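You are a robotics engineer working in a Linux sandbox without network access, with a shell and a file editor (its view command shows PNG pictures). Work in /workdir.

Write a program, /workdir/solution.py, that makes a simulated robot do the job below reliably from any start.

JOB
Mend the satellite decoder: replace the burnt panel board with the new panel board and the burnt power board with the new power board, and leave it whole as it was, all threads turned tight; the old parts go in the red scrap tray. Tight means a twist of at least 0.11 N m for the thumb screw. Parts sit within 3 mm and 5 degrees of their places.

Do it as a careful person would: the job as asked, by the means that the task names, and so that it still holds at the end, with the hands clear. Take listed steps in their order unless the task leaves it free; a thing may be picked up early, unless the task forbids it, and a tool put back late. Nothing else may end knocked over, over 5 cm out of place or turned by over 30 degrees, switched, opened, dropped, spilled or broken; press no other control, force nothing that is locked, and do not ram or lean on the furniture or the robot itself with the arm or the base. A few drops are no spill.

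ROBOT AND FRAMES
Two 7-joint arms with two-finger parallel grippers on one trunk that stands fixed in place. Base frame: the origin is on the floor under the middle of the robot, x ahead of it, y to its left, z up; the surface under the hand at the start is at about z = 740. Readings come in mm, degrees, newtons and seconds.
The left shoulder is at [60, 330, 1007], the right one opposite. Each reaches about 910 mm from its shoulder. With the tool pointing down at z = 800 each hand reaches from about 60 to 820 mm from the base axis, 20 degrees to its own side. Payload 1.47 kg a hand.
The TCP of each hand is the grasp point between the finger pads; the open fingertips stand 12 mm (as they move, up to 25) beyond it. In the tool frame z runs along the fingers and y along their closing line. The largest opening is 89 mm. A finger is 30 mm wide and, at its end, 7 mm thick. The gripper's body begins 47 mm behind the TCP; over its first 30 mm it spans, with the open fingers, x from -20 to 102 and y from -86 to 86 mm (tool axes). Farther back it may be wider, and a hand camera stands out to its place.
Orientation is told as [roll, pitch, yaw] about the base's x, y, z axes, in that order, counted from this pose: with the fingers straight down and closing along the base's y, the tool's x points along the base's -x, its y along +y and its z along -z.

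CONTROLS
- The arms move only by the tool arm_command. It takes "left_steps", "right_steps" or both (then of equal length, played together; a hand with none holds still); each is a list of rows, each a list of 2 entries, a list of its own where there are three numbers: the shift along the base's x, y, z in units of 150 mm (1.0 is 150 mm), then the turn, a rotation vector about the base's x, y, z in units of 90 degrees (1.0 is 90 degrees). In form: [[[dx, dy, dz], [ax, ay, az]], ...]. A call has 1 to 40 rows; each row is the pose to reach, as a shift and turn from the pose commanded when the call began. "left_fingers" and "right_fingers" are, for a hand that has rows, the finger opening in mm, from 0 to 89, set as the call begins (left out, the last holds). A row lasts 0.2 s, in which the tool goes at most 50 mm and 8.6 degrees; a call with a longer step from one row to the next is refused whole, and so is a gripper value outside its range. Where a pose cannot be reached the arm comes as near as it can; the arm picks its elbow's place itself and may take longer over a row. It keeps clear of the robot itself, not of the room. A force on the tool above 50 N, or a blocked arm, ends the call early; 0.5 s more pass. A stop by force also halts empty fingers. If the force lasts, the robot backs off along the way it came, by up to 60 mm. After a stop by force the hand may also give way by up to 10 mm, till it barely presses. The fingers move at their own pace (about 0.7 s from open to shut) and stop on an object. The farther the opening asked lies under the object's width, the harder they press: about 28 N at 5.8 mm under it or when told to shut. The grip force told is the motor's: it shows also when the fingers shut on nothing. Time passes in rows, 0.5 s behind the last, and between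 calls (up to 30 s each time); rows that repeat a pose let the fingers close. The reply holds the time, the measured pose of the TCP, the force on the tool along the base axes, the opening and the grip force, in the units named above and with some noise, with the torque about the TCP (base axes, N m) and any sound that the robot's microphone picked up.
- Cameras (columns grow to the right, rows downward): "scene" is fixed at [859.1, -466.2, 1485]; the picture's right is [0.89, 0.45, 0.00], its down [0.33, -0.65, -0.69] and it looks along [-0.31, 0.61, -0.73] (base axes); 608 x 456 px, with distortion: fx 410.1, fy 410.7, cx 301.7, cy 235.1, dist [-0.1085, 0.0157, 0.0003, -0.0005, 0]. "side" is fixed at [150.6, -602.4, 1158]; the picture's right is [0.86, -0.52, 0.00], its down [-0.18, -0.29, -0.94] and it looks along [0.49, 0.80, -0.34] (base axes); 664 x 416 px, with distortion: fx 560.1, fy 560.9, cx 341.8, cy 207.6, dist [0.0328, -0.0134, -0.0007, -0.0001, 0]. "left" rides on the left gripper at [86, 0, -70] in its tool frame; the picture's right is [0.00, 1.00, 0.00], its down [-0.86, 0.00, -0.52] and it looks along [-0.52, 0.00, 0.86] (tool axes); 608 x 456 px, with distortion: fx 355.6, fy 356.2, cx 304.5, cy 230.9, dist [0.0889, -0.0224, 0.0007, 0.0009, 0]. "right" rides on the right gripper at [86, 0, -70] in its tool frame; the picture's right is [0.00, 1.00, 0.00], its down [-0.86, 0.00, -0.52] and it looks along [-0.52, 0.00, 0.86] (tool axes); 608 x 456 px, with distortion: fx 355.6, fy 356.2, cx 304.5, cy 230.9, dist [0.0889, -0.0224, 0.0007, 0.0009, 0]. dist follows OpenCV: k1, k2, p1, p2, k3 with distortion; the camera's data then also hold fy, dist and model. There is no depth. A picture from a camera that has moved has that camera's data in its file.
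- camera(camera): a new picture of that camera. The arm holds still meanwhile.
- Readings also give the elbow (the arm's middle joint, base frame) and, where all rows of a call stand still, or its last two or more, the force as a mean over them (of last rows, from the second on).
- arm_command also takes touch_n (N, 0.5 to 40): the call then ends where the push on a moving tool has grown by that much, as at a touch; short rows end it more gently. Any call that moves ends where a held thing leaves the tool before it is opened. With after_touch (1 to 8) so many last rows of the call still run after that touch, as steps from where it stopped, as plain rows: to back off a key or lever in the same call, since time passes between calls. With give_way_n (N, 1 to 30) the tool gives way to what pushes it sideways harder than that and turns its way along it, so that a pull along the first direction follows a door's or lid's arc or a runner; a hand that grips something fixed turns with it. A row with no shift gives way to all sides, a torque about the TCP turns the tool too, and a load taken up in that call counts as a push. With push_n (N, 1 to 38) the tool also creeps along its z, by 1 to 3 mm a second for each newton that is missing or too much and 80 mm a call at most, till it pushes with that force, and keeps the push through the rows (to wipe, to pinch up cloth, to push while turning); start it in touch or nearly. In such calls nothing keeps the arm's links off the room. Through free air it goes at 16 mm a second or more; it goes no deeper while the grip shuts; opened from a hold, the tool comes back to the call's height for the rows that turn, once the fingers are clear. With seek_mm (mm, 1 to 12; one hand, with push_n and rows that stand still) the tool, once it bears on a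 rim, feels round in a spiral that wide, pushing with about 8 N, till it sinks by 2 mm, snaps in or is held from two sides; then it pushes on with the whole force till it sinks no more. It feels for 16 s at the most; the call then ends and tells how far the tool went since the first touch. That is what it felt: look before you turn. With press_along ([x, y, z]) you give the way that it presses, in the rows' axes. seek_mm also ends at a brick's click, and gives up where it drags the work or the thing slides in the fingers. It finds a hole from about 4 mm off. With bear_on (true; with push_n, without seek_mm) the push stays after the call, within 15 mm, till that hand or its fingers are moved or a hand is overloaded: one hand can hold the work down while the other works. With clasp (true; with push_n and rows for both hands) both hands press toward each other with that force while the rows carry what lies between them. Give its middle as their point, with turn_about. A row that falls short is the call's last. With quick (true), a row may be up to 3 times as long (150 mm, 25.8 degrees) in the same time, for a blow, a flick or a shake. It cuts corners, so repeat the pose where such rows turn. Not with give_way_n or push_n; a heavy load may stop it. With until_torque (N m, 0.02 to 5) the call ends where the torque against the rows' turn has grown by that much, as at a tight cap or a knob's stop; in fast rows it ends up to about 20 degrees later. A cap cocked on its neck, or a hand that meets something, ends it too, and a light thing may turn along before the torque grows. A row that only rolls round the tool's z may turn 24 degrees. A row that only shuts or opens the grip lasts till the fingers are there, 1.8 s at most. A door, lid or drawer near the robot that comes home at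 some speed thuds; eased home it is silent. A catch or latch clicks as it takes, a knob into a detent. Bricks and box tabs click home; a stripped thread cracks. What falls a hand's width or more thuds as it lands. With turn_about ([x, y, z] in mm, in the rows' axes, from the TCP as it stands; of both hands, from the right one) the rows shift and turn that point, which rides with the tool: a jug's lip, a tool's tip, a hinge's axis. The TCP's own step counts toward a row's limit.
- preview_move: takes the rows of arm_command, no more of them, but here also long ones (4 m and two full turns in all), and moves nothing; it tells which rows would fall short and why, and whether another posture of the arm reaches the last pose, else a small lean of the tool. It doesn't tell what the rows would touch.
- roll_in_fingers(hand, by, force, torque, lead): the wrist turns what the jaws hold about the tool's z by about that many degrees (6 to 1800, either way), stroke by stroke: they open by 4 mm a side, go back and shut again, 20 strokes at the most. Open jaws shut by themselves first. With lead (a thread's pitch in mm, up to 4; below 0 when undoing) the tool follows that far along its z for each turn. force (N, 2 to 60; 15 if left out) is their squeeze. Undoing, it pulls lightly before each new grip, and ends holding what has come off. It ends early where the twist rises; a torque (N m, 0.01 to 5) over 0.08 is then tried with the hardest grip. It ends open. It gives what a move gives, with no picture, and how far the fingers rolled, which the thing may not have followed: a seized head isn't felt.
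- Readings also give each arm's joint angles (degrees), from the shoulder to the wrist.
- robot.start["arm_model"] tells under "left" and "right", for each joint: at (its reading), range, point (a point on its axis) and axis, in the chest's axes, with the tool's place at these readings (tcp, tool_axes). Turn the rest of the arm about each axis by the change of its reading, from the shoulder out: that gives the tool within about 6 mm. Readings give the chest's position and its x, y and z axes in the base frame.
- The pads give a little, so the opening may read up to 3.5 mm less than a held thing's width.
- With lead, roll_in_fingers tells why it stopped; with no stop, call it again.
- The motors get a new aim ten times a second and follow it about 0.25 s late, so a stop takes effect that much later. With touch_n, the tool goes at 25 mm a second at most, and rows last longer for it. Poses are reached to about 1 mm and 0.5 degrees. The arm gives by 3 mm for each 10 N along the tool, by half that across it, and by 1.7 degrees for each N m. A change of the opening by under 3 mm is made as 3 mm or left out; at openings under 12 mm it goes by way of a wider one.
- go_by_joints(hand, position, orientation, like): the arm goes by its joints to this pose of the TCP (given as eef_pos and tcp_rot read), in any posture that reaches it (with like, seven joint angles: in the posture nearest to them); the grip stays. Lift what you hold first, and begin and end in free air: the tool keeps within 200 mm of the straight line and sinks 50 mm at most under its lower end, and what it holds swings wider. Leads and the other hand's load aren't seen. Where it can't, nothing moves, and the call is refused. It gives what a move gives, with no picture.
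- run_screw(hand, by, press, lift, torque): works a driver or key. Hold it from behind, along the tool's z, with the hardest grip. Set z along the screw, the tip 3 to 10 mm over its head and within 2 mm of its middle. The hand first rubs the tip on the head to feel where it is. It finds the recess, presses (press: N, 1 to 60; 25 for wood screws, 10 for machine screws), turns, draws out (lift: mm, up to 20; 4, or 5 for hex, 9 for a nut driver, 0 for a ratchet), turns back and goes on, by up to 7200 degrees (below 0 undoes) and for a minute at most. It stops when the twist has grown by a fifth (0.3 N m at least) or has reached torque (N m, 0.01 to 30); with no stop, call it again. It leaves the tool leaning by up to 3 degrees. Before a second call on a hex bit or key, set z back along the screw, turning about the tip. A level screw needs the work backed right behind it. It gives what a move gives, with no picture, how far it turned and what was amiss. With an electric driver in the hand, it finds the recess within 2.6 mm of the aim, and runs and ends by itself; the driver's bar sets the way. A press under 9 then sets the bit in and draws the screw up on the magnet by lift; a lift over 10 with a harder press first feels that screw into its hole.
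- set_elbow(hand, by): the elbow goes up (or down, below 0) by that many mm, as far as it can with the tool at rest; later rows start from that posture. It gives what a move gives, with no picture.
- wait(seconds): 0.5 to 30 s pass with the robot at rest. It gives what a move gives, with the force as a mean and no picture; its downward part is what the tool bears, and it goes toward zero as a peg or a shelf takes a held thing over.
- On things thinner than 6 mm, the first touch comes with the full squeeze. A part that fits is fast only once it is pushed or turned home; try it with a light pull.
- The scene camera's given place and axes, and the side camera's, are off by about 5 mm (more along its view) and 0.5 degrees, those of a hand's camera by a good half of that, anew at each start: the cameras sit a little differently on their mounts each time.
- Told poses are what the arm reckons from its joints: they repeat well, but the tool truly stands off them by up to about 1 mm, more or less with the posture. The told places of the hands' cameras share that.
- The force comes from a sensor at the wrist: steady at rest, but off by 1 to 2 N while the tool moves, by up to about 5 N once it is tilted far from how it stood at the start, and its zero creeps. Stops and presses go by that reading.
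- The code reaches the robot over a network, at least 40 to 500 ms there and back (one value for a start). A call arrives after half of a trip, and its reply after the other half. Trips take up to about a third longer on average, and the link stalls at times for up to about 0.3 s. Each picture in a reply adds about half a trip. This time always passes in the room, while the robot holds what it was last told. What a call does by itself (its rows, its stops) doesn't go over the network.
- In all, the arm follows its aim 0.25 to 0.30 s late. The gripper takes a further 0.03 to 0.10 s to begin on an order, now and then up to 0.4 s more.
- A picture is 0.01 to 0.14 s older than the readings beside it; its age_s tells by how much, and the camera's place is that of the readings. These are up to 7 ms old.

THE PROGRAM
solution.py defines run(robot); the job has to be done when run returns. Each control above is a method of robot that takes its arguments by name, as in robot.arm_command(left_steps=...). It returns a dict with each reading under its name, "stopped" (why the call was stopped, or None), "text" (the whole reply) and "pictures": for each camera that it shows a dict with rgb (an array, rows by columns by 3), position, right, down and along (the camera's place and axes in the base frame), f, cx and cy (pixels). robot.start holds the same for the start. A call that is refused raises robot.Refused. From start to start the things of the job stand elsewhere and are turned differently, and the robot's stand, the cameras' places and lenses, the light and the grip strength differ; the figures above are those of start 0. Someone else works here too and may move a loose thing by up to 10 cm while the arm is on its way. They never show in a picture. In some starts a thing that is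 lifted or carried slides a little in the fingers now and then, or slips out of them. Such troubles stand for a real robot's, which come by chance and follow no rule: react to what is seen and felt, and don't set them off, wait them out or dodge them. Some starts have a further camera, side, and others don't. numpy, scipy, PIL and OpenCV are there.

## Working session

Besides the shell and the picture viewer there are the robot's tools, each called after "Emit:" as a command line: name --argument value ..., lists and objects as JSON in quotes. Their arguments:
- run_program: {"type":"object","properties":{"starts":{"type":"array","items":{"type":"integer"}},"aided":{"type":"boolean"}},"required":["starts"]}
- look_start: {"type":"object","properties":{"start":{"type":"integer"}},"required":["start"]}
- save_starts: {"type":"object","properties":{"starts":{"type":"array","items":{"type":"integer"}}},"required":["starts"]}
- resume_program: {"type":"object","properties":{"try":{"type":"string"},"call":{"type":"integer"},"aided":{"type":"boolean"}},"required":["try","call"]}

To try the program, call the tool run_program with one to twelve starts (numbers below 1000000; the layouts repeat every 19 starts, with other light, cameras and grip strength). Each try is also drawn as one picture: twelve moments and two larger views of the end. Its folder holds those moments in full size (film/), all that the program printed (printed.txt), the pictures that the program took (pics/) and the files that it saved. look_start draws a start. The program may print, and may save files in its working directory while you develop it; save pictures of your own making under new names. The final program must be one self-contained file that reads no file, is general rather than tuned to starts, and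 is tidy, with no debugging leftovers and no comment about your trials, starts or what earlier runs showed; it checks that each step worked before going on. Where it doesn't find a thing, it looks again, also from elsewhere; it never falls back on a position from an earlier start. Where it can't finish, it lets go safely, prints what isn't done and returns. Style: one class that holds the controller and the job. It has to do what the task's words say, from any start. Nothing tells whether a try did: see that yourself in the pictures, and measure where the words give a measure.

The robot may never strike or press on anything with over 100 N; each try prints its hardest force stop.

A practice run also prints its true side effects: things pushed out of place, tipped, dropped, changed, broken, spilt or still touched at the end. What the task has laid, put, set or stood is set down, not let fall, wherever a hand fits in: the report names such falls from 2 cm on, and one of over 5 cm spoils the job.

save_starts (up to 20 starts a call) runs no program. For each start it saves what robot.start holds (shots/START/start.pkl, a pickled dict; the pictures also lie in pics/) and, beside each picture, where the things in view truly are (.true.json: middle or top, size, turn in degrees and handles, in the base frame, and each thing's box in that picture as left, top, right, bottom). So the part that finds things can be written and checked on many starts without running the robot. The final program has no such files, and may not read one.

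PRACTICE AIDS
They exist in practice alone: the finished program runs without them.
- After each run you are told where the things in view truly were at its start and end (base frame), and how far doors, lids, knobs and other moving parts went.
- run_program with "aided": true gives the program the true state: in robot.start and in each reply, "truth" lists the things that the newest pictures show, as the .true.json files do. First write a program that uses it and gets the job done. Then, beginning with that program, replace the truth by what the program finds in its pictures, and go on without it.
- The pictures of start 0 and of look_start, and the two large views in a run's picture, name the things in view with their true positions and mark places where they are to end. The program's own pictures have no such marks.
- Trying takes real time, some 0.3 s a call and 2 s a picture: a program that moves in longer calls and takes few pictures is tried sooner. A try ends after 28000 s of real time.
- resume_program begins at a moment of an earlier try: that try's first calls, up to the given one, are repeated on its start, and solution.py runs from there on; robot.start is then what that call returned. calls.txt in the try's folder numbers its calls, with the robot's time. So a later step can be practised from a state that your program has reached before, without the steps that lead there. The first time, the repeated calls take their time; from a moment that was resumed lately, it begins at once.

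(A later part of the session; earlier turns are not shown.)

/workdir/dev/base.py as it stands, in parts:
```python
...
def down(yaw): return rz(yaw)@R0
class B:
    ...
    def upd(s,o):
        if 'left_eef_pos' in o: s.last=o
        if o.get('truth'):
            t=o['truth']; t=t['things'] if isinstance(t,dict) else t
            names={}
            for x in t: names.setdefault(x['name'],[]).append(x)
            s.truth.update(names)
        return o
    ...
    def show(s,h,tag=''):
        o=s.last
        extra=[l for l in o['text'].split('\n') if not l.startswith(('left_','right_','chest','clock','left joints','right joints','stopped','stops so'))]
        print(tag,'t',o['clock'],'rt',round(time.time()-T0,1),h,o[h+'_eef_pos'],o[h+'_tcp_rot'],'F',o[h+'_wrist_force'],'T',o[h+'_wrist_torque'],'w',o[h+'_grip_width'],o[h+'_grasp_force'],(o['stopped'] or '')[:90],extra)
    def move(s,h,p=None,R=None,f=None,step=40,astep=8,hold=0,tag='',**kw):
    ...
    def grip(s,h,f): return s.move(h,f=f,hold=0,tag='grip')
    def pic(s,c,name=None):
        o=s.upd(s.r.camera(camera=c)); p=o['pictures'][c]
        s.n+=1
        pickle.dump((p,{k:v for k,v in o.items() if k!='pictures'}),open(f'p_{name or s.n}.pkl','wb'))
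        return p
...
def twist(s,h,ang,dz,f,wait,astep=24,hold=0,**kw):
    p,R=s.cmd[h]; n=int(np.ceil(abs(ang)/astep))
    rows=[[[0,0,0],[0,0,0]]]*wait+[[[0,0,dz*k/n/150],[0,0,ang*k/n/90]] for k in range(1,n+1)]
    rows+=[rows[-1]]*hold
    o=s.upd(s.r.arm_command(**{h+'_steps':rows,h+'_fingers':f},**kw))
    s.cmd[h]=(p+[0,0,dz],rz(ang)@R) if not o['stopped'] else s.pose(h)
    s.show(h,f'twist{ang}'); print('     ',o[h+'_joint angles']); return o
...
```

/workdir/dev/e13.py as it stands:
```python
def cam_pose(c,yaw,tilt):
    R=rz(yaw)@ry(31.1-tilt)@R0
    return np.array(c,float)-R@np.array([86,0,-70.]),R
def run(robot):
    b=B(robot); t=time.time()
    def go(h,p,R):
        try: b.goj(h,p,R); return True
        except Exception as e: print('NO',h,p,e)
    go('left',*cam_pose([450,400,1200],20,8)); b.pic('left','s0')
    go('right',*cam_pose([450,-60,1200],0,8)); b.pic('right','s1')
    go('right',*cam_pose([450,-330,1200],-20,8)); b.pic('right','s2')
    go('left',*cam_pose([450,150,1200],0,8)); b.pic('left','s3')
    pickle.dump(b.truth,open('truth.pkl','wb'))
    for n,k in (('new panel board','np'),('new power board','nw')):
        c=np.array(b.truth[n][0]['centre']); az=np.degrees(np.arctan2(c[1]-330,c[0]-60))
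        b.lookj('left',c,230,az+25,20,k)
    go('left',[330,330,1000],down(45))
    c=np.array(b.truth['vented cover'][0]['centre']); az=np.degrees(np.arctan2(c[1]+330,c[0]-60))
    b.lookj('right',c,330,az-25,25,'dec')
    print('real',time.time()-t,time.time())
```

Emit:
run_program --starts '[0,1,2,3,4,5,6,7,8,9,10,11]' --aided true

```text
start 0: the program ran to its end; ended at 15 s after 13 calls; force stops 0; side effects: none; picture: runs/014_start0/film.png
truly, at the start (base frame, mm): decoder base middle [670.0, 196.0, 763.0], turned -86.0 degrees; new power board middle [433.0, 212.0, 752.0], turned 124.0 degrees; new panel board middle [549.0, 444.0, 744.0], turned 152.0 degrees; vented cover middle [670.0, 196.0, 774.0], turned -86.0 degrees; thumb screw middle [721.0, 297.0, 789.0], turned -86.0 degrees; thumb screw middle [733.0, 101.0, 789.0], turned -86.0 degrees; red scrap tray top [653.0, -124.0, 744.0], turned -168.0 degrees; scrap tray middle [653.0, -124.0, 754.0], turned -168.0 degrees
truly, at the end (base frame, mm): decoder base middle [670.0, 196.0, 763.0], turned -86.0 degrees; new power board middle [433.0, 212.0, 752.0], turned 124.0 degrees; new panel board middle [549.0, 444.0, 744.0], turned 152.0 degrees; vented cover middle [670.0, 196.0, 774.0], turned -86.0 degrees; thumb screw middle [721.0, 297.0, 789.0], turned -86.0 degrees; thumb screw middle [733.0, 101.0, 789.0], turned -86.0 degrees; red scrap tray top [653.0, -124.0, 744.0], turned -168.0 degrees; scrap tray middle [653.0, -124.0, 754.0], turned -168.0 degrees
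goj t 2.0 rt 2.1 left [499.2, 417.8, 1101.7] [0.0, 22.9, 20.1] F [0.2, 0.1, 0.3] T [-0.03, 0.0, -0.01] w 88.8 0.1  []
goj t 4.5 rt 5.6 right [501.4, -60.2, 1102.4] [0.1, 22.9, -0.2] F [-0.1, -0.3, 0.0] T [0.05, -0.01, -0.02] w 88.8 0.1  []
goj t 6.2 rt 8.4 right [497.6, -348.3, 1101.9] [0.0, 23.0, -19.9] F [-0.2, -0.4, 0.0] T [0.05, -0.02, -0.01] w 88.8 0.1  []
goj t 8.1 rt 12.6 left [501.1, 149.0, 1102.0] [0.0, 23.2, 0.2] F [-0.1, 0.0, 0.6] T [-0.02, -0.03, -0.02] w 88.8 0.2  []
look t 10.9 rt 16.2 left [543.1, 439.1, 874.9] [-0.2, 11.1, 38.0] F [-0.2, -0.2, 0.2] T [0.03, -0.04, -0.02] w 88.8 0.0  []
look t 13.4 rt 19.5 left [426.0, 210.6, 883.3] [0.0, 11.3, 7.5] F [0.0, 0.0, -0.1] T [-0.03, -0.03, -0.01] w 88.8 0.2  []
goj t 15.4 rt 22.5 left [330.7, 330.6, 1000.4] [-0.1, 0.2, 44.8] F [0.2, -0.1, 0.1] T [0.01, 0.04, -0.01] w 88.8 0.0  []
no dec '>=' not supported between instances of 'NoneType' and 'int'
real 22.490660429000854 1798089598.5893555

start 1: the program ran to its end; ended at 18 s after 15 calls; force stops 0; side effects: none; picture: runs/014_start1/film.png
truly, at the start (base frame, mm): decoder base middle [468.0, 36.0, 763.0], turned -84.0 degrees; new power board middle [624.0, 410.0, 752.0], turned -3.0 degrees; new panel board middle [628.0, 250.0, 744.0], turned -86.0 degrees; vented cover middle [468.0, 36.0, 774.0], turned -84.0 degrees; thumb screw middle [514.0, 139.0, 789.0], turned -84.0 degrees; thumb screw middle [535.0, -56.0, 789.0], turned -84.0 degrees; red scrap tray top [650.0, -260.0, 744.0], turned -90.0 degrees
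truly, at the end (base frame, mm): decoder base middle [468.0, 36.0, 763.0], turned -84.0 degrees; new power board middle [624.0, 410.0, 752.0], turned -3.0 degrees; new panel board middle [628.0, 250.0, 744.0], turned -86.0 degrees; vented cover middle [468.0, 36.0, 774.0], turned -84.0 degrees; thumb screw middle [514.0, 139.0, 789.0], turned -84.0 degrees; thumb screw middle [535.0, -56.0, 789.0], turned -84.0 degrees; red scrap tray top [650.0, -260.0, 744.0], turned -90.0 degrees; scrap tray middle [650.0, -260.0, 754.0], turned -90.0 degrees
goj t 2.3 rt 2.6 left [498.7, 418.5, 1101.8] [-0.1, 23.1, 19.8] F [0.1, 0.0, -0.6] T [0.02, 0.01, 0.0] w 89.0 0.1  []
goj t 5.1 rt 5.8 right [502.2, -60.0, 1101.0] [0.2, 23.1, 0.0] F [-0.8, 0.1, 0.3] T [-0.02, -0.14, 0.0] w 89.0 0.0  []
goj t 6.9 rt 8.9 right [498.1, -349.0, 1101.6] [0.1, 23.1, -19.9] F [-1.2, -0.2, 0.1] T [0.01, -0.17, -0.04] w 89.0 0.0  []
goj t 8.8 rt 11.9 left [501.2, 148.4, 1101.2] [0.1, 23.2, 0.1] F [-0.5, -0.2, -0.3] T [0.02, -0.07, 0.0] w 89.0 0.0  []
look t 10.9 rt 15.1 left [620.7, 248.5, 875.6] [0.1, 11.4, 16.8] F [-0.2, 0.0, 0.2] T [0.01, -0.05, 0.0] w 89.0 0.0  []
look t 12.4 rt 18.1 left [617.2, 406.0, 883.3] [-0.1, 11.0, 33.1] F [-0.2, -0.4, -0.2] T [0.08, -0.03, 0.0] w 89.0 0.1  []
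goj t 15.1 rt 21.6 left [329.2, 329.9, 1000.0] [0.0, 0.0, 44.9] F [-0.2, -0.4, 0.5] T [0.07, -0.02, -0.01] w 89.0 0.0  []
look t 17.1 rt 23.3 right [409.2, 18.5, 994.2] [-0.3, 6.2, 16.9] F [-0.2, 0.1, 0.3] T [-0.01, -0.03, 0.0] w 89.0 0.2  []
real 24.79081106185913 1798089639.3489656

start 2: the program ran to its end; ended at 23 s after 15 calls; force stops 0; side effects: none; picture: runs/014_start2/film.png
truly, at the start (base frame, mm): decoder base middle [513.0, 69.0, 763.0], turned -108.0 degrees; new power board middle [703.0, 297.0, 752.0], turned -31.0 degrees; new panel board middle [699.0, 138.0, 744.0], turned -148.0 degrees; vented cover middle [513.0, 68.0, 774.0], turned -108.0 degrees; thumb screw middle [598.0, 144.0, 789.0], turned -108.0 degrees; thumb screw middle [537.0, -42.0, 789.0], turned -108.0 degrees; red scrap tray top [650.0, -260.0, 744.0], turned -90.0 degrees
truly, at the end (base frame, mm): decoder base middle [513.0, 69.0, 763.0], turned -108.0 degrees; new power board middle [703.0, 297.0, 752.0], turned -31.0 degrees; new panel board middle [699.0, 138.0, 744.0], turned -148.0 degrees; vented cover middle [513.0, 68.0, 774.0], turned -108.0 degrees; thumb screw middle [598.0, 144.0, 789.0], turned -108.0 degrees; thumb screw middle [537.0, -42.0, 789.0], turned -108.0 degrees; red scrap tray top [650.0, -260.0, 744.0], turned -90.0 degrees; scrap tray middle [650.0, -260.0, 754.0], turned -90.0 degrees; decoder leaflet middle [874.0, 50.0, 873.0], turned -90.0 degrees
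goj t 2.1 rt 2.3 left [498.4, 418.0, 1102.3] [0.0, 23.2, 20.0] F [0.1, 0.4, 0.8] T [-0.04, -0.03, 0.01] w 88.8 0.1  []
goj t 5.4 rt 6.1 right [502.0, -59.8, 1101.7] [-0.1, 23.2, -0.1] F [-0.1, -0.1, -0.4] T [0.02, 0.01, 0.0] w 88.8 0.1  []
goj t 7.9 rt 9.8 right [497.9, -348.3, 1101.7] [0.4, 23.3, -20.0] F [0.0, -0.2, -0.3] T [0.03, 0.02, -0.01] w 88.8 0.1  []
goj t 10.6 rt 13.4 left [501.7, 149.3, 1101.7] [0.0, 23.3, 0.0] F [0.4, 0.7, 0.3] T [-0.08, 0.04, 0.03] w 88.8 0.0  []
look t 13.3 rt 16.5 left [691.1, 137.3, 874.8] [0.1, 11.6, 8.1] F [1.1, 0.7, 0.4] T [-0.1, 0.13, 0.02] w 88.8 0.1  []
look t 15.7 rt 19.5 left [696.0, 294.6, 883.0] [0.0, 11.1, 22.0] F [0.8, 0.3, 0.4] T [-0.04, 0.11, -0.01] w 88.8 0.2  []
goj t 19.4 rt 23.7 left [330.0, 330.5, 999.6] [-0.2, 0.0, 45.1] F [0.8, 0.0, -0.1] T [0.0, 0.12, -0.01] w 88.8 0.0  []
look t 21.7 rt 25.8 right [454.0, 51.0, 994.1] [-0.3, 6.1, 16.3] F [0.2, 0.1, -0.2] T [-0.02, 0.02, 0.0] w 88.8 0.0  []
real 27.492188930511475 1798089567.6633718

start 3: the program ran to its end; ended at 20 s after 15 calls; force stops 0; side effects: none; picture: runs/014_start3/film.png
truly, at the start (base frame, mm): decoder base middle [556.0, -96.0, 763.0], turned -20.0 degrees; new power board middle [669.0, 104.0, 752.0], turned -152.0 degrees; new panel board middle [554.0, 94.0, 744.0], turned -135.0 degrees; vented cover middle [557.0, -96.0, 774.0], turned -20.0 degrees; thumb screw middle [484.0, -9.0, 789.0], turned -20.0 degrees; thumb screw middle [668.0, -75.0, 789.0], turned -20.0 degrees; red scrap tray top [700.0, -360.0, 744.0], turned -90.0 degrees; scrap tray middle [700.0, -360.0, 754.0], turned -90.0 degrees; decoder leaflet middle [842.0, 68.0, 873.0], turned -89.0 degrees
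truly, at the end (base frame, mm): decoder base middle [556.0, -96.0, 763.0], turned -20.0 degrees; new power board middle [669.0, 104.0, 752.0], turned -152.0 degrees; new panel board middle [554.0, 94.0, 744.0], turned -135.0 degrees; vented cover middle [557.0, -96.0, 774.0], turned -20.0 degrees; thumb screw middle [484.0, -9.0, 789.0], turned -20.0 degrees; thumb screw middle [668.0, -75.0, 789.0], turned -20.0 degrees; red scrap tray top [700.0, -360.0, 744.0], turned -90.0 degrees; decoder leaflet middle [842.0, 68.0, 873.0], turned -89.0 degrees; scrap tray middle [700.0, -360.0, 754.0], turned -90.0 degrees
goj t 1.7 rt 1.6 left [498.2, 418.1, 1101.6] [-0.3, 23.1, 20.1] F [-0.3, 0.0, -0.7] T [0.0, -0.01, -0.01] w 88.9 0.1  []
goj t 4.6 rt 5.0 right [502.5, -59.9, 1101.6] [-0.1, 22.9, 0.2] F [0.2, -0.2, -0.3] T [0.03, 0.03, -0.01] w 88.9 0.0  []
goj t 7.5 rt 8.6 right [499.4, -346.8, 1101.6] [-0.1, 23.1, -19.9] F [-0.1, 0.1, 0.1] T [-0.02, -0.02, 0.01] w 88.9 0.0  []
goj t 9.5 rt 12.0 left [500.8, 149.1, 1101.4] [0.0, 23.3, 0.0] F [-0.4, -0.1, -1.3] T [0.01, 0.01, -0.01] w 88.9 0.0  []
look t 11.8 rt 15.1 left [546.1, 94.2, 874.4] [0.1, 11.3, -0.5] F [-0.4, 0.1, -1.0] T [-0.01, -0.05, -0.01] w 88.9 0.0  []
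look t 14.1 rt 18.1 left [661.5, 102.9, 883.0] [0.1, 11.1, 4.4] F [-0.2, 0.0, -0.5] T [0.01, -0.01, -0.01] w 88.9 0.0  []
goj t 17.3 rt 22.9 left [329.8, 329.9, 999.9] [-0.1, 0.1, 44.8] F [0.2, 0.0, 0.1] T [0.01, 0.04, -0.01] w 88.9 0.1  []
look t 19.2 rt 24.4 right [496.5, -95.5, 993.1] [-0.2, 6.4, 0.0] F [0.0, 0.0, -0.1] T [0.0, 0.0, 0.01] w 88.9 0.0  []
real 25.891281843185425 1798089638.5643873

start 4: the program ran to its end; ended at 24 s after 15 calls; force stops 0; side effects: none; picture: runs/014_start4/film.png
truly, at the start (base frame, mm): decoder base middle [546.0, 47.0, 763.0], turned -111.0 degrees; new power board middle [423.0, 366.0, 752.0], turned -24.0 degrees; new panel board middle [647.0, 348.0, 744.0], turned 20.0 degrees; vented cover middle [547.0, 46.0, 774.0], turned -111.0 degrees; thumb screw middle [635.0, 118.0, 789.0], turned -111.0 degrees; thumb screw middle [565.0, -65.0, 789.0], turned -111.0 degrees; red scrap tray top [700.0, -210.0, 744.0], turned -90.0 degrees; scrap tray middle [700.0, -210.0, 754.0], turned -90.0 degrees
truly, at the end (base frame, mm): decoder base middle [546.0, 47.0, 763.0], turned -111.0 degrees; new power board middle [423.0, 366.0, 752.0], turned -24.0 degrees; new panel board middle [647.0, 348.0, 744.0], turned 20.0 degrees; vented cover middle [547.0, 46.0, 774.0], turned -111.0 degrees; thumb screw middle [635.0, 118.0, 789.0], turned -111.0 degrees; thumb screw middle [565.0, -65.0, 789.0], turned -111.0 degrees; red scrap tray top [700.0, -210.0, 744.0], turned -90.0 degrees; scrap tray middle [700.0, -210.0, 754.0], turned -90.0 degrees; decoder leaflet middle [863.0, 143.0, 873.0], turned -95.0 degrees
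goj t 2.2 rt 2.6 left [498.2, 418.2, 1101.7] [0.0, 23.4, 19.8] F [-0.2, 0.3, 0.1] T [-0.03, -0.03, 0.01] w 88.7 0.1  []
goj t 5.5 rt 6.7 right [502.0, -60.7, 1101.7] [0.1, 23.2, 0.1] F [-0.4, -0.3, -0.6] T [0.03, -0.04, -0.02] w 88.7 0.0  []
goj t 8.3 rt 10.7 right [497.7, -348.3, 1102.0] [0.1, 23.2, -20.2] F [-0.6, -0.4, -0.7] T [0.07, -0.05, -0.05] w 88.7 0.0  []
goj t 11.7 rt 15.0 left [501.4, 151.2, 1101.7] [0.0, 23.1, 0.0] F [0.1, 0.2, -0.3] T [-0.04, 0.03, 0.01] w 88.7 0.0  []
look t 14.6 rt 19.4 left [640.6, 345.9, 874.7] [-0.1, 11.5, 26.6] F [0.1, 0.1, -0.4] T [-0.02, 0.03, -0.01] w 88.7 0.1  []
look t 18.4 rt 24.0 left [417.4, 361.7, 882.9] [-0.1, 11.1, 30.6] F [-0.1, 0.0, 0.0] T [0.01, -0.02, -0.01] w 88.7 0.0  []
goj t 21.1 rt 28.1 left [330.8, 330.1, 1000.3] [0.1, -0.2, 45.0] F [0.0, -0.2, 0.4] T [0.03, 0.0, 0.0] w 88.7 0.0  []
look t 23.1 rt 30.1 right [487.2, 32.5, 994.5] [0.1, 6.2, 12.6] F [-0.2, 0.0, 0.1] T [0.0, -0.03, 0.01] w 88.7 0.2  []
real 31.475783109664917 1798089640.1507568

start 5: the program ran to its end; ended at 17 s after 15 calls; force stops 0; side effects: none; picture: runs/014_start5/film.png
truly, at the start (base frame, mm): decoder base middle [567.0, 70.0, 763.0], turned -141.0 degrees; new power board middle [337.0, 192.0, 752.0], turned -149.0 degrees; new panel board middle [636.0, 350.0, 744.0], turned 27.0 degrees; vented cover middle [568.0, 70.0, 774.0], turned -141.0 degrees; thumb screw middle [680.0, 88.0, 789.0], turned -141.0 degrees; thumb screw middle [528.0, -36.0, 789.0], turned -141.0 degrees; red scrap tray top [650.0, -260.0, 744.0], turned -90.0 degrees
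truly, at the end (base frame, mm): decoder base middle [567.0, 70.0, 763.0], turned -141.0 degrees; new power board middle [337.0, 192.0, 752.0], turned -149.0 degrees; new panel board middle [636.0, 350.0, 744.0], turned 27.0 degrees; vented cover middle [568.0, 70.0, 774.0], turned -141.0 degrees; thumb screw middle [680.0, 88.0, 789.0], turned -141.0 degrees; thumb screw middle [528.0, -36.0, 789.0], turned -141.0 degrees; red scrap tray top [650.0, -260.0, 744.0], turned -90.0 degrees; decoder leaflet middle [864.0, 153.0, 873.0], turned -91.0 degrees; scrap tray middle [650.0, -260.0, 754.0], turned -90.0 degrees
goj t 2.8 rt 2.8 left [498.7, 417.6, 1101.4] [0.0, 23.1, 19.9] F [-0.7, 0.9, 0.3] T [-0.11, -0.14, 0.06] w 88.7 0.1  []
goj t 5.1 rt 5.9 right [502.1, -60.7, 1102.0] [0.2, 22.9, 0.2] F [-0.1, 0.1, -0.5] T [-0.02, 0.03, -0.02] w 88.7 0.1  []
goj t 7.5 rt 9.5 right [499.0, -347.7, 1102.3] [0.0, 23.2, -19.9] F [0.1, 0.2, -0.2] T [-0.02, 0.03, 0.0] w 88.7 0.1  []
goj t 9.1 rt 12.5 left [500.7, 148.7, 1101.2] [0.1, 23.2, 0.1] F [-1.2, 0.6, -0.1] T [-0.1, -0.18, 0.05] w 88.7 0.0  []
look t 11.0 rt 15.2 left [629.1, 346.7, 875.2] [-0.2, 11.1, 26.9] F [0.0, 0.5, 0.2] T [-0.07, -0.02, 0.01] w 88.7 0.0  []
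look t 13.3 rt 18.8 left [329.0, 192.5, 882.8] [0.2, 11.1, -1.2] F [0.0, 0.3, 0.1] T [-0.06, -0.03, 0.01] w 88.7 0.1  []
goj t 14.8 rt 21.0 left [329.4, 330.8, 999.6] [-0.3, -0.1, 44.9] F [0.2, -0.3, -0.1] T [0.04, 0.02, 0.0] w 88.7 0.2  []
look t 17.2 rt 23.5 right [509.0, 54.9, 994.3] [0.0, 6.2, 13.1] F [-0.1, -0.2, -0.2] T [0.02, 0.0, -0.01] w 88.7 0.1  []
real 25.07481575012207 1798089640.5212934

start 6: the program ran to its end; ended at 17 s after 15 calls; force stops 0; side effects: none; picture: runs/014_start6/film.png
truly, at the start (base frame, mm): decoder base middle [638.0, -5.0, 763.0], turned -77.0 degrees; new power board middle [419.0, 126.0, 752.0], turned 32.0 degrees; new panel board middle [613.0, 257.0, 744.0], turned 57.0 degrees; vented cover middle [638.0, -5.0, 774.0], turned -77.0 degrees; thumb screw middle [671.0, 104.0, 789.0], turned -77.0 degrees; thumb screw middle [716.0, -87.0, 789.0], turned -77.0 degrees; red scrap tray top [650.0, -260.0, 744.0], turned -90.0 degrees; scrap tray middle [650.0, -260.0, 754.0], turned -90.0 degrees
truly, at the end (base frame, mm): decoder base middle [638.0, -5.0, 763.0], turned -77.0 degrees; new power board middle [419.0, 126.0, 752.0], turned 32.0 degrees; new panel board middle [613.0, 257.0, 744.0], turned 57.0 degrees; vented cover middle [638.0, -5.0, 774.0], turned -77.0 degrees; thumb screw middle [671.0, 104.0, 789.0], turned -77.0 degrees; thumb screw middle [716.0, -87.0, 789.0], turned -77.0 degrees; red scrap tray top [650.0, -260.0, 744.0], turned -90.0 degrees; decoder leaflet middle [867.0, 88.0, 873.0], turned -92.0 degrees; scrap tray middle [650.0, -260.0, 754.0], turned -90.0 degrees
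goj t 2.3 rt 2.5 left [498.4, 418.0, 1102.2] [0.0, 23.0, 19.7] F [0.0, 0.1, -0.2] T [-0.02, 0.03, 0.0] w 88.8 0.0  []
goj t 4.8 rt 5.8 right [501.5, -60.3, 1102.4] [-0.1, 22.9, -0.1] F [0.0, 0.6, 0.0] T [-0.09, -0.02, 0.05] w 88.8 0.1  []
goj t 7.1 rt 8.9 right [498.6, -346.6, 1102.3] [0.1, 23.2, -19.7] F [0.0, 0.3, 0.7] T [-0.06, -0.05, 0.03] w 88.8 0.1  []
goj t 8.8 rt 12.6 left [501.2, 149.4, 1101.8] [0.1, 23.2, 0.0] F [-0.5, 0.1, 0.2] T [-0.01, -0.05, 0.0] w 88.8 0.1  []
look t 10.6 rt 15.7 left [606.1, 254.6, 875.1] [-0.1, 11.3, 17.6] F [-0.2, 0.1, 0.5] T [-0.01, -0.05, 0.01] w 88.8 0.0  []
look t 13.0 rt 19.2 left [412.7, 126.8, 882.9] [-0.1, 11.1, -4.5] F [0.2, 0.0, 0.3] T [0.0, 0.02, 0.0] w 88.8 0.0  []
goj t 15.6 rt 23.3 left [330.3, 329.6, 1000.0] [-0.2, 0.1, 44.8] F [-0.1, -0.1, -0.1] T [0.02, -0.01, 0.0] w 88.8 0.0  []
look t 17.1 rt 24.8 right [577.5, -8.7, 994.7] [-0.3, 6.3, 4.4] F [-0.3, 0.6, 0.5] T [-0.07, -0.08, 0.01] w 88.8 0.0  []
real 25.80696129798889 1798089598.0983117

start 7: the program ran to its end; ended at 22 s after 15 calls; force stops 0; side effects: none; picture: runs/014_start7/film.png
truly, at the start (base frame, mm): decoder base middle [576.0, 83.0, 763.0], turned -94.0 degrees; new power board middle [662.0, 350.0, 752.0], turned -29.0 degrees; new panel board middle [313.0, 256.0, 744.0], turned -28.0 degrees; vented cover middle [577.0, 83.0, 774.0], turned -94.0 degrees; thumb screw middle [640.0, 177.0, 789.0], turned -94.0 degrees; thumb screw middle [627.0, -19.0, 789.0], turned -94.0 degrees; red scrap tray top [650.0, -260.0, 744.0], turned -90.0 degrees
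truly, at the end (base frame, mm): decoder base middle [576.0, 83.0, 763.0], turned -94.0 degrees; new power board middle [662.0, 350.0, 752.0], turned -29.0 degrees; new panel board middle [313.0, 256.0, 744.0], turned -28.0 degrees; vented cover middle [577.0, 83.0, 774.0], turned -94.0 degrees; thumb screw middle [640.0, 177.0, 789.0], turned -94.0 degrees; thumb screw middle [627.0, -19.0, 789.0], turned -94.0 degrees; red scrap tray top [650.0, -260.0, 744.0], turned -90.0 degrees; decoder leaflet middle [843.0, 115.0, 873.0], turned -86.0 degrees; scrap tray middle [650.0, -260.0, 754.0], turned -90.0 degrees
goj t 2.4 rt 2.0 left [498.8, 417.5, 1101.7] [0.2, 23.2, 19.8] F [0.4, 0.1, -0.2] T [-0.02, 0.08, 0.01] w 88.7 0.0  []
goj t 5.3 rt 5.6 right [501.5, -59.8, 1102.6] [0.1, 23.0, 0.0] F [0.3, -0.3, -0.3] T [0.04, 0.06, -0.01] w 88.7 0.1  []
goj t 7.7 rt 8.8 right [498.2, -348.6, 1102.1] [0.2, 23.2, -19.9] F [0.1, -0.3, 0.1] T [0.05, 0.0, -0.02] w 88.7 0.1  []
goj t 10.1 rt 12.2 left [501.8, 149.3, 1102.1] [0.1, 23.2, -0.1] F [0.2, -0.1, -0.2] T [0.01, 0.04, 0.0] w 88.7 0.1  []
look t 13.5 rt 16.3 left [305.3, 254.9, 874.6] [0.0, 11.1, 8.9] F [0.3, -0.2, 0.1] T [0.04, 0.05, 0.0] w 88.7 0.1  []
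look t 16.7 rt 20.0 left [655.2, 346.8, 883.2] [0.0, 11.4, 26.9] F [0.3, 0.2, -0.3] T [-0.02, 0.05, 0.01] w 88.7 0.1  []
goj t 19.8 rt 24.4 left [329.7, 330.4, 1000.0] [0.1, -0.1, 44.8] F [0.3, -0.2, -0.1] T [0.04, 0.05, 0.0] w 88.7 0.1  []
look t 21.7 rt 26.2 right [517.5, 67.9, 994.3] [-0.1, 6.3, 13.6] F [0.1, -0.5, -0.5] T [0.08, 0.01, 0.0] w 88.7 0.1  []
real 27.77945637702942 1798089569.9348896

start 8: the program ran to its end; ended at 17 s after 13 calls; force stops 0; side effects: none; picture: runs/014_start8/film.png
truly, at the start (base frame, mm): decoder base middle [621.0, 140.0, 763.0], turned -124.0 degrees; new power board middle [423.0, 183.0, 752.0], turned 113.0 degrees; new panel board middle [679.0, 433.0, 744.0], turned 68.0 degrees; vented cover middle [622.0, 140.0, 774.0], turned -124.0 degrees; thumb screw middle [724.0, 190.0, 789.0], turned -124.0 degrees; thumb screw middle [615.0, 27.0, 789.0], turned -124.0 degrees; red scrap tray top [650.0, -210.0, 744.0], turned -90.0 degrees; scrap tray middle [650.0, -210.0, 754.0], turned -90.0 degrees
truly, at the end (base frame, mm): decoder base middle [621.0, 140.0, 763.0], turned -124.0 degrees; new power board middle [423.0, 183.0, 752.0], turned 113.0 degrees; new panel board middle [679.0, 433.0, 744.0], turned 68.0 degrees; vented cover middle [622.0, 140.0, 774.0], turned -124.0 degrees; thumb screw middle [724.0, 190.0, 789.0], turned -124.0 degrees; thumb screw middle [615.0, 27.0, 789.0], turned -124.0 degrees; red scrap tray top [650.0, -210.0, 744.0], turned -90.0 degrees; scrap tray middle [650.0, -210.0, 754.0], turned -90.0 degrees; control board middle [390.0, -595.0, 756.0], turned -90.0 degrees
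goj t 2.6 rt 2.8 left [498.7, 417.5, 1101.4] [0.2, 23.2, 19.8] F [-1.0, 0.2, -0.3] T [-0.04, -0.15, 0.03] w 88.9 0.1  []
goj t 4.8 rt 5.8 right [501.7, -60.1, 1102.1] [0.2, 23.0, -0.1] F [-0.3, 0.0, -0.2] T [0.0, -0.03, 0.0] w 88.9 0.0  []
goj t 6.5 rt 8.4 right [497.7, -348.1, 1101.3] [0.0, 23.2, -20.2] F [-0.4, 0.4, 0.0] T [-0.04, -0.04, 0.03] w 88.9 0.1  []
goj t 9.0 rt 13.0 left [502.2, 150.8, 1102.4] [0.1, 23.3, 0.0] F [-1.0, 0.5, -0.1] T [-0.07, -0.14, 0.04] w 88.9 0.0  []
look t 11.6 rt 16.6 left [673.2, 427.7, 875.8] [0.0, 11.2, 34.2] F [-0.3, -0.1, -0.3] T [0.01, -0.04, 0.02] w 88.9 0.2  []
look t 14.7 rt 21.0 left [415.5, 183.0, 882.4] [0.1, 10.9, 3.2] F [-0.6, 0.4, -0.1] T [-0.07, -0.09, 0.03] w 88.9 0.1  []
goj t 17.4 rt 24.4 left [329.7, 330.1, 1000.1] [0.1, -0.1, 44.9] F [0.1, 0.1, 0.0] T [-0.03, 0.0, 0.0] w 88.9 0.1  []
no dec '>=' not supported between instances of 'NoneType' and 'int'
real 24.352071046829224 1798089600.1863606

start 9: the program ran to its end; ended at 18 s after 15 calls; force stops 0; side effects: none; picture: runs/014_start9/film.png
truly, at the start (base frame, mm): decoder base middle [515.0, -5.0, 763.0], turned -76.0 degrees; new power board middle [507.0, 449.0, 752.0], turned 38.0 degrees; new panel board middle [444.0, 244.0, 745.0], turned -25.0 degrees; vented cover middle [515.0, -5.0, 774.0], turned -76.0 degrees; thumb screw middle [547.0, 103.0, 789.0], turned -76.0 degrees; thumb screw middle [594.0, -87.0, 789.0], turned -76.0 degrees; red scrap tray top [650.0, -310.0, 744.0], turned -90.0 degrees; scrap tray middle [650.0, -310.0, 754.0], turned -90.0 degrees
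truly, at the end (base frame, mm): decoder base middle [515.0, -5.0, 763.0], turned -76.0 degrees; new power board middle [507.0, 449.0, 752.0], turned 38.0 degrees; new panel board middle [444.0, 244.0, 745.0], turned -25.0 degrees; vented cover middle [515.0, -5.0, 774.0], turned -76.0 degrees; thumb screw middle [547.0, 103.0, 789.0], turned -76.0 degrees; thumb screw middle [594.0, -87.0, 789.0], turned -76.0 degrees; red scrap tray top [650.0, -310.0, 744.0], turned -90.0 degrees; decoder leaflet middle [830.0, 42.0, 873.0], turned -90.0 degrees; scrap tray middle [650.0, -310.0, 754.0], turned -90.0 degrees
goj t 2.0 rt 2.1 left [498.3, 418.4, 1102.0] [0.0, 23.1, 20.0] F [-0.2, 0.2, -0.2] T [-0.03, 0.01, 0.0] w 88.7 0.0  []
goj t 4.8 rt 5.4 right [501.3, -59.5, 1101.9] [0.0, 22.9, 0.1] F [0.3, -0.3, -0.2] T [0.03, 0.05, -0.02] w 88.7 0.1  []
goj t 6.7 rt 8.1 right [497.6, -348.7, 1101.3] [0.1, 23.2, -20.0] F [0.3, -0.2, 0.2] T [0.01, 0.03, 0.01] w 88.7 0.1  []
goj t 8.7 rt 11.9 left [501.1, 148.9, 1101.7] [0.0, 23.1, 0.0] F [-0.1, 0.2, 0.4] T [-0.04, -0.03, 0.01] w 88.7 0.0  []
look t 11.4 rt 15.4 left [436.5, 243.2, 875.7] [-0.1, 11.2, 12.3] F [-0.1, -0.1, 0.2] T [0.01, -0.02, 0.0] w 88.7 0.0  []
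look t 13.4 rt 18.1 left [501.7, 444.3, 882.4] [0.1, 11.2, 39.7] F [-0.2, 0.1, 0.0] T [0.0, -0.04, 0.01] w 88.7 0.0  []
goj t 15.8 rt 21.7 left [330.1, 329.5, 999.8] [0.0, 0.0, 45.0] F [0.1, 0.2, 0.0] T [-0.03, 0.02, 0.0] w 88.7 0.1  []
look t 17.6 rt 23.6 right [454.6, -16.1, 994.5] [-0.2, 6.3, 10.5] F [-0.2, 0.0, 0.1] T [0.02, -0.03, 0.01] w 88.7 0.1  []
real 24.557305097579956 1798089564.0589156

start 10: the program ran to its end; ended at 17 s after 15 calls; force stops 0; side effects: none; picture: runs/014_start10/film.png
truly, at the start (base frame, mm): decoder base middle [604.0, 33.0, 763.0], turned -49.0 degrees; new power board middle [450.0, 481.0, 752.0], turned 42.0 degrees; new panel board middle [419.0, 274.0, 744.0], turned 156.0 degrees; vented cover middle [604.0, 33.0, 774.0], turned -49.0 degrees; thumb screw middle [583.0, 144.0, 789.0], turned -49.0 degrees; thumb screw middle [711.0, -4.0, 789.0], turned -49.0 degrees; red scrap tray top [700.0, -260.0, 744.0], turned -90.0 degrees
truly, at the end (base frame, mm): decoder base middle [604.0, 33.0, 763.0], turned -49.0 degrees; new power board middle [450.0, 481.0, 752.0], turned 42.0 degrees; new panel board middle [419.0, 274.0, 744.0], turned 156.0 degrees; vented cover middle [604.0, 33.0, 774.0], turned -49.0 degrees; thumb screw middle [583.0, 144.0, 789.0], turned -49.0 degrees; thumb screw middle [711.0, -4.0, 789.0], turned -49.0 degrees; red scrap tray top [700.0, -260.0, 744.0], turned -90.0 degrees; scrap tray middle [700.0, -260.0, 754.0], turned -90.0 degrees; decoder leaflet middle [902.0, 170.0, 873.0], turned -85.0 degrees
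goj t 1.9 rt 2.2 left [498.5, 418.3, 1101.8] [-0.1, 22.9, 20.1] F [0.1, -0.1, 0.2] T [0.04, 0.0, -0.01] w 88.8 0.1  []
goj t 4.6 rt 5.8 right [502.1, -60.0, 1101.4] [-0.1, 23.1, 0.2] F [0.6, 0.6, 0.2] T [-0.08, 0.07, 0.03] w 88.8 0.1  []
goj t 6.5 rt 8.6 right [497.7, -348.8, 1101.9] [0.1, 23.1, -19.9] F [0.7, 0.4, -0.2] T [-0.05, 0.12, 0.02] w 88.8 0.0  []
goj t 8.6 rt 12.5 left [501.3, 149.1, 1102.0] [0.2, 23.1, -0.2] F [-0.2, 0.0, 0.1] T [0.0, -0.04, 0.0] w 88.8 0.1  []
look t 11.2 rt 16.3 left [411.4, 272.1, 875.5] [-0.3, 11.1, 16.0] F [0.1, 0.3, 0.1] T [-0.04, 0.02, 0.0] w 88.8 0.1  []
look t 13.1 rt 19.3 left [444.8, 475.3, 883.6] [-0.3, 11.2, 46.2] F [-0.3, -0.1, 0.3] T [0.04, -0.05, 0.0] w 88.8 0.0  []
goj t 15.2 rt 22.7 left [330.0, 329.9, 999.6] [0.0, -0.2, 45.0] F [0.2, -0.2, 0.4] T [0.04, 0.03, -0.01] w 88.8 0.1  []
look t 16.9 rt 24.3 right [543.6, 23.8, 994.1] [-0.1, 6.4, 8.7] F [0.2, 0.2, 0.1] T [0.01, 0.02, 0.0] w 88.8 0.0  []
real 25.313016414642334 1798089600.8545337

start 11: the program ran to its end; ended at 17 s after 15 calls; force stops 0; side effects: none; picture: runs/014_start11/film.png
truly, at the start (base frame, mm): decoder base middle [567.0, 87.0, 763.0], turned -63.0 degrees; new power board middle [471.0, 303.0, 752.0], turned 156.0 degrees; new panel board middle [627.0, 281.0, 744.0], turned 9.0 degrees; vented cover middle [567.0, 87.0, 774.0], turned -63.0 degrees; thumb screw middle [574.0, 200.0, 789.0], turned -63.0 degrees; thumb screw middle [662.0, 26.0, 789.0], turned -63.0 degrees; red scrap tray top [700.0, -210.0, 744.0], turned -90.0 degrees; scrap tray middle [700.0, -210.0, 754.0], turned -90.0 degrees
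truly, at the end (base frame, mm): decoder base middle [567.0, 87.0, 763.0], turned -63.0 degrees; new power board middle [471.0, 303.0, 752.0], turned 156.0 degrees; new panel board middle [627.0, 281.0, 744.0], turned 9.0 degrees; vented cover middle [567.0, 87.0, 774.0], turned -63.0 degrees; thumb screw middle [574.0, 200.0, 789.0], turned -63.0 degrees; thumb screw middle [662.0, 26.0, 789.0], turned -63.0 degrees; red scrap tray top [700.0, -210.0, 744.0], turned -90.0 degrees; decoder leaflet middle [892.0, 104.0, 873.0], turned -91.0 degrees; scrap tray middle [700.0, -210.0, 754.0], turned -90.0 degrees
goj t 2.7 rt 2.7 left [498.6, 418.5, 1101.7] [-0.3, 23.1, 20.0] F [-1.3, 0.3, 1.3] T [0.0, -0.27, 0.07] w 88.7 0.0  []
goj t 5.1 rt 5.3 right [501.4, -59.6, 1101.7] [-0.1, 22.9, 0.0] F [-0.1, 0.0, -0.7] T [0.01, 0.02, 0.01] w 88.7 0.1  []
goj t 6.9 rt 8.6 right [498.2, -348.5, 1102.0] [0.1, 23.1, -19.7] F [0.0, 0.1, -0.6] T [0.0, 0.03, 0.01] w 88.7 0.1  []
goj t 8.7 rt 11.9 left [501.6, 149.5, 1101.8] [0.1, 23.1, 0.3] F [-0.8, 0.5, 1.2] T [-0.05, -0.21, 0.05] w 88.7 0.0  []
look t 10.7 rt 14.5 left [619.7, 278.0, 874.8] [0.1, 11.1, 20.0] F [-0.5, 0.1, 0.6] T [0.0, -0.09, 0.02] w 88.7 0.2  []
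look t 12.4 rt 17.7 left [463.8, 300.4, 883.5] [0.0, 10.9, 20.9] F [-0.8, -0.2, 0.4] T [0.04, -0.12, 0.01] w 88.7 0.0  []
goj t 14.5 rt 20.3 left [330.0, 330.2, 999.4] [-0.1, 0.0, 45.0] F [-0.2, 0.3, -0.1] T [-0.04, -0.02, 0.01] w 88.7 0.1  []
look t 17.1 rt 22.9 right [508.1, 70.9, 994.7] [0.1, 5.9, 14.5] F [-0.1, 0.1, -0.6] T [-0.02, 0.01, 0.01] w 88.7 0.0  []
real 24.318979740142822 1798089563.8496916
```

```bash
cd /workdir; grep "^real\|^NO\|^no" runs/0[12]*/printed.txt
```

```text
runs/014_start0/printed.txt:no dec '>=' not supported between instances of 'NoneType' and 'int'
runs/014_start0/printed.txt:real 22.490660429000854 1798089598.5893555
runs/014_start1/printed.txt:real 24.79081106185913 1798089639.3489656
runs/014_start10/printed.txt:real 25.313016414642334 1798089600.8545337
runs/014_start11/printed.txt:real 24.318979740142822 1798089563.8496916
runs/014_start2/printed.txt:real 27.492188930511475 1798089567.6633718
runs/014_start3/printed.txt:real 25.891281843185425 1798089638.5643873
runs/014_start4/printed.txt:real 31.475783109664917 1798089640.1507568
runs/014_start5/printed.txt:real 25.07481575012207 1798089640.5212934
runs/014_start6/printed.txt:real 25.80696129798889 1798089598.0983117
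runs/014_start7/printed.txt:real 27.77945637702942 1798089569.9348896
runs/014_start8/printed.txt:no dec '>=' not supported between instances of 'NoneType' and 'int'
runs/014_start8/printed.txt:real 24.352071046829224 1798089600.1863606
runs/014_start9/printed.txt:real 24.557305097579956 1798089564.0589156
```

```bash
cd /workdir; python3 - <<'EOF'
s=open('dev/e13.py').read()
s=s.replace("def run(robot):\n","def run(robot):\n    import sys; sys.stdout=open('log.txt','w',buffering=1)\n")
s=s.replace("    print('real'","""    go('right',[380,-300,850],down(-10))
    for f in (0,12,24,40,60):
        b.grip('right',f); b.pic('right',f'f{f}')
    g='left'; go(g,[450,300,850],down(180)); print(b.last['left_joint angles'],b.last['left_elbow'])
    b.twist(g,-150,0,89,0); print(b.last['left_elbow'])
    b.upd(robot.set_elbow(hand=g,by=200)); b.show(g,'elbow'); print(b.last['left_joint angles'],b.last['left_elbow'])
    b.move(g,[450,300,800]); go(g,[450,300,800],down(180))
    print('real'""")
s=s.replace("[450,300,850]","[300,50,850]").replace("[450,300,800]","[300,50,790]")
open('dev/e14.py','w').write(s)
EOF
cat dev/base.py dev/e14.py > solution.py
```

```text
(no output)
```

Emit:
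run_program --starts '[12,13,14,15,16,17,18]' --aided true

```text
start 12: the program ran to its end; ended at 37 s after 29 calls; force stops 0; side effects: none; picture: runs/015_start12/film.png
truly, at the start (base frame, mm): decoder base middle [656.0, 67.0, 763.0], turned -81.0 degrees; new power board middle [724.0, 311.0, 752.0], turned -109.0 degrees; new panel board middle [630.0, 520.0, 744.0], turned 80.0 degrees; vented cover middle [657.0, 67.0, 774.0], turned -81.0 degrees; thumb screw middle [698.0, 173.0, 789.0], turned -81.0 degrees; thumb screw middle [728.0, -21.0, 789.0], turned -81.0 degrees; red scrap tray top [700.0, -210.0, 744.0], turned -90.0 degrees
truly, at the end (base frame, mm): decoder base middle [656.0, 67.0, 763.0], turned -81.0 degrees; new power board middle [724.0, 311.0, 752.0], turned -109.0 degrees; new panel board middle [630.0, 520.0, 744.0], turned 80.0 degrees; vented cover middle [657.0, 67.0, 774.0], turned -81.0 degrees; thumb screw middle [698.0, 173.0, 789.0], turned -81.0 degrees; thumb screw middle [728.0, -21.0, 789.0], turned -81.0 degrees; red scrap tray top [700.0, -210.0, 744.0], turned -90.0 degrees; scrap tray middle [700.0, -210.0, 754.0], turned -90.0 degrees; fence unit panel middle [615.0, -650.0, 766.0], turned -90.0 degrees

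start 13: the program ran to its end; ended at 38 s after 31 calls; force stops 0; side effects: none; picture: runs/015_start13/film.png
truly, at the start (base frame, mm): decoder base middle [563.0, 55.0, 763.0], turned -135.0 degrees; new power board middle [641.0, 292.0, 752.0], turned -7.0 degrees; new panel board middle [591.0, 509.0, 744.0], turned -121.0 degrees; vented cover middle [563.0, 54.0, 774.0], turned -135.0 degrees; thumb screw middle [673.0, 84.0, 789.0], turned -135.0 degrees; thumb screw middle [535.0, -56.0, 789.0], turned -135.0 degrees; red scrap tray top [650.0, -210.0, 744.0], turned -90.0 degrees; scrap tray middle [650.0, -210.0, 754.0], turned -90.0 degrees
truly, at the end (base frame, mm): decoder base middle [563.0, 55.0, 763.0], turned -135.0 degrees; new power board middle [641.0, 292.0, 752.0], turned -7.0 degrees; new panel board middle [591.0, 509.0, 744.0], turned -121.0 degrees; vented cover middle [563.0, 54.0, 774.0], turned -135.0 degrees; thumb screw middle [673.0, 84.0, 789.0], turned -135.0 degrees; thumb screw middle [535.0, -56.0, 789.0], turned -135.0 degrees; red scrap tray top [650.0, -210.0, 744.0], turned -90.0 degrees; scrap tray middle [650.0, -210.0, 754.0], turned -90.0 degrees; control board middle [390.0, -595.0, 756.0], turned -90.0 degrees; fence unit panel middle [565.0, -650.0, 766.0], turned -90.0 degrees; battery pack middle [390.0, -735.0, 767.0], turned -90.0 degrees

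start 14: the program ran to its end; ended at 42 s after 31 calls; force stops 0; side effects: none; picture: runs/015_start14/film.png
truly, at the start (base frame, mm): decoder base middle [575.0, 34.0, 763.0], turned -76.0 degrees; new power board middle [506.0, 463.0, 752.0], turned 149.0 degrees; new panel board middle [366.0, 250.0, 744.0], turned 64.0 degrees; vented cover middle [576.0, 34.0, 774.0], turned -76.0 degrees; thumb screw middle [607.0, 143.0, 789.0], turned -76.0 degrees; thumb screw middle [655.0, -47.0, 789.0], turned -76.0 degrees; red scrap tray top [650.0, -260.0, 744.0], turned -90.0 degrees; scrap tray middle [650.0, -260.0, 754.0], turned -90.0 degrees
truly, at the end (base frame, mm): decoder base middle [575.0, 34.0, 763.0], turned -76.0 degrees; new power board middle [506.0, 463.0, 752.0], turned 149.0 degrees; new panel board middle [366.0, 250.0, 744.0], turned 64.0 degrees; vented cover middle [576.0, 34.0, 774.0], turned -76.0 degrees; thumb screw middle [607.0, 143.0, 789.0], turned -76.0 degrees; thumb screw middle [655.0, -47.0, 789.0], turned -76.0 degrees; red scrap tray top [650.0, -260.0, 744.0], turned -90.0 degrees; scrap tray middle [650.0, -260.0, 754.0], turned -90.0 degrees; control board middle [390.0, -645.0, 756.0], turned -90.0 degrees

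start 15: the program ran to its end; ended at 51 s after 31 calls; force stops 0; side effects: none; picture: runs/015_start15/film.png
truly, at the start (base frame, mm): decoder base middle [588.0, 8.0, 763.0], turned -85.0 degrees; new power board middle [644.0, 185.0, 752.0], turned 11.0 degrees; new panel board middle [493.0, 323.0, 748.0], turned -170.0 degrees; vented cover middle [589.0, 9.0, 774.0], turned -85.0 degrees; thumb screw middle [638.0, 111.0, 789.0], turned -85.0 degrees; thumb screw middle [654.0, -85.0, 789.0], turned -85.0 degrees; red scrap tray top [650.0, -260.0, 744.0], turned -90.0 degrees; scrap tray middle [650.0, -260.0, 754.0], turned -90.0 degrees
truly, at the end (base frame, mm): decoder base middle [588.0, 8.0, 763.0], turned -85.0 degrees; new power board middle [644.0, 185.0, 752.0], turned 11.0 degrees; new panel board middle [493.0, 323.0, 748.0], turned -170.0 degrees; vented cover middle [589.0, 9.0, 774.0], turned -85.0 degrees; thumb screw middle [638.0, 111.0, 789.0], turned -85.0 degrees; thumb screw middle [654.0, -85.0, 789.0], turned -85.0 degrees; red scrap tray top [650.0, -260.0, 744.0], turned -90.0 degrees; scrap tray middle [650.0, -260.0, 754.0], turned -90.0 degrees; control board middle [390.0, -645.0, 756.0], turned -90.0 degrees

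start 16: the program ran to its end; ended at 41 s after 31 calls; force stops 0; side effects: none; picture: runs/015_start16/film.png
truly, at the start (base frame, mm): decoder base middle [627.0, 30.0, 763.0], turned -75.0 degrees; new power board middle [650.0, 356.0, 752.0], turned 173.0 degrees; new panel board middle [604.0, 240.0, 744.0], turned 137.0 degrees; vented cover middle [628.0, 30.0, 774.0], turned -75.0 degrees; thumb screw middle [657.0, 139.0, 789.0], turned -75.0 degrees; thumb screw middle [709.0, -50.0, 789.0], turned -75.0 degrees; red scrap tray top [650.0, -260.0, 744.0], turned -90.0 degrees; scrap tray middle [650.0, -260.0, 754.0], turned -90.0 degrees
truly, at the end (base frame, mm): decoder base middle [627.0, 30.0, 763.0], turned -75.0 degrees; new power board middle [650.0, 356.0, 752.0], turned 173.0 degrees; new panel board middle [604.0, 240.0, 744.0], turned 137.0 degrees; vented cover middle [628.0, 30.0, 774.0], turned -75.0 degrees; thumb screw middle [657.0, 139.0, 789.0], turned -75.0 degrees; thumb screw middle [709.0, -50.0, 789.0], turned -75.0 degrees; red scrap tray top [650.0, -260.0, 744.0], turned -90.0 degrees; scrap tray middle [650.0, -260.0, 754.0], turned -90.0 degrees

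start 17: the program ran to its end; ended at 39 s after 31 calls; force stops 0; side effects: none; picture: runs/015_start17/film.png
truly, at the start (base frame, mm): decoder base middle [629.0, -36.0, 763.0], turned -53.0 degrees; new power board middle [715.0, 181.0, 752.0], turned -44.0 degrees; new panel board middle [450.0, 311.0, 744.0], turned -37.0 degrees; vented cover middle [630.0, -36.0, 774.0], turned -53.0 degrees; thumb screw middle [617.0, 77.0, 789.0], turned -53.0 degrees; thumb screw middle [734.0, -81.0, 789.0], turned -53.0 degrees; red scrap tray top [750.0, -310.0, 744.0], turned -90.0 degrees
truly, at the end (base frame, mm): decoder base middle [629.0, -36.0, 763.0], turned -53.0 degrees; new power board middle [715.0, 181.0, 752.0], turned -44.0 degrees; new panel board middle [450.0, 311.0, 744.0], turned -37.0 degrees; vented cover middle [630.0, -36.0, 774.0], turned -53.0 degrees; thumb screw middle [617.0, 77.0, 789.0], turned -53.0 degrees; thumb screw middle [734.0, -81.0, 789.0], turned -53.0 degrees; red scrap tray top [750.0, -310.0, 744.0], turned -90.0 degrees; scrap tray middle [750.0, -310.0, 754.0], turned -90.0 degrees

start 18: the program ran to its end; ended at 41 s after 31 calls; force stops 0; side effects: none; picture: runs/015_start18/film.png
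truly, at the start (base frame, mm): decoder base middle [581.0, -36.0, 763.0], turned -39.0 degrees; new power board middle [688.0, 138.0, 752.0], turned -179.0 degrees; new panel board middle [500.0, 295.0, 744.0], turned 134.0 degrees; vented cover middle [581.0, -36.0, 774.0], turned -39.0 degrees; thumb screw middle [541.0, 70.0, 789.0], turned -39.0 degrees; thumb screw middle [693.0, -53.0, 789.0], turned -39.0 degrees; red scrap tray top [750.0, -360.0, 744.0], turned -90.0 degrees
truly, at the end (base frame, mm): decoder base middle [581.0, -36.0, 763.0], turned -39.0 degrees; new power board middle [688.0, 138.0, 752.0], turned -179.0 degrees; new panel board middle [500.0, 295.0, 744.0], turned 134.0 degrees; vented cover middle [581.0, -36.0, 774.0], turned -39.0 degrees; thumb screw middle [541.0, 70.0, 789.0], turned -39.0 degrees; thumb screw middle [693.0, -53.0, 789.0], turned -39.0 degrees; red scrap tray top [750.0, -360.0, 744.0], turned -90.0 degrees; scrap tray middle [750.0, -360.0, 754.0], turned -90.0 degrees
```

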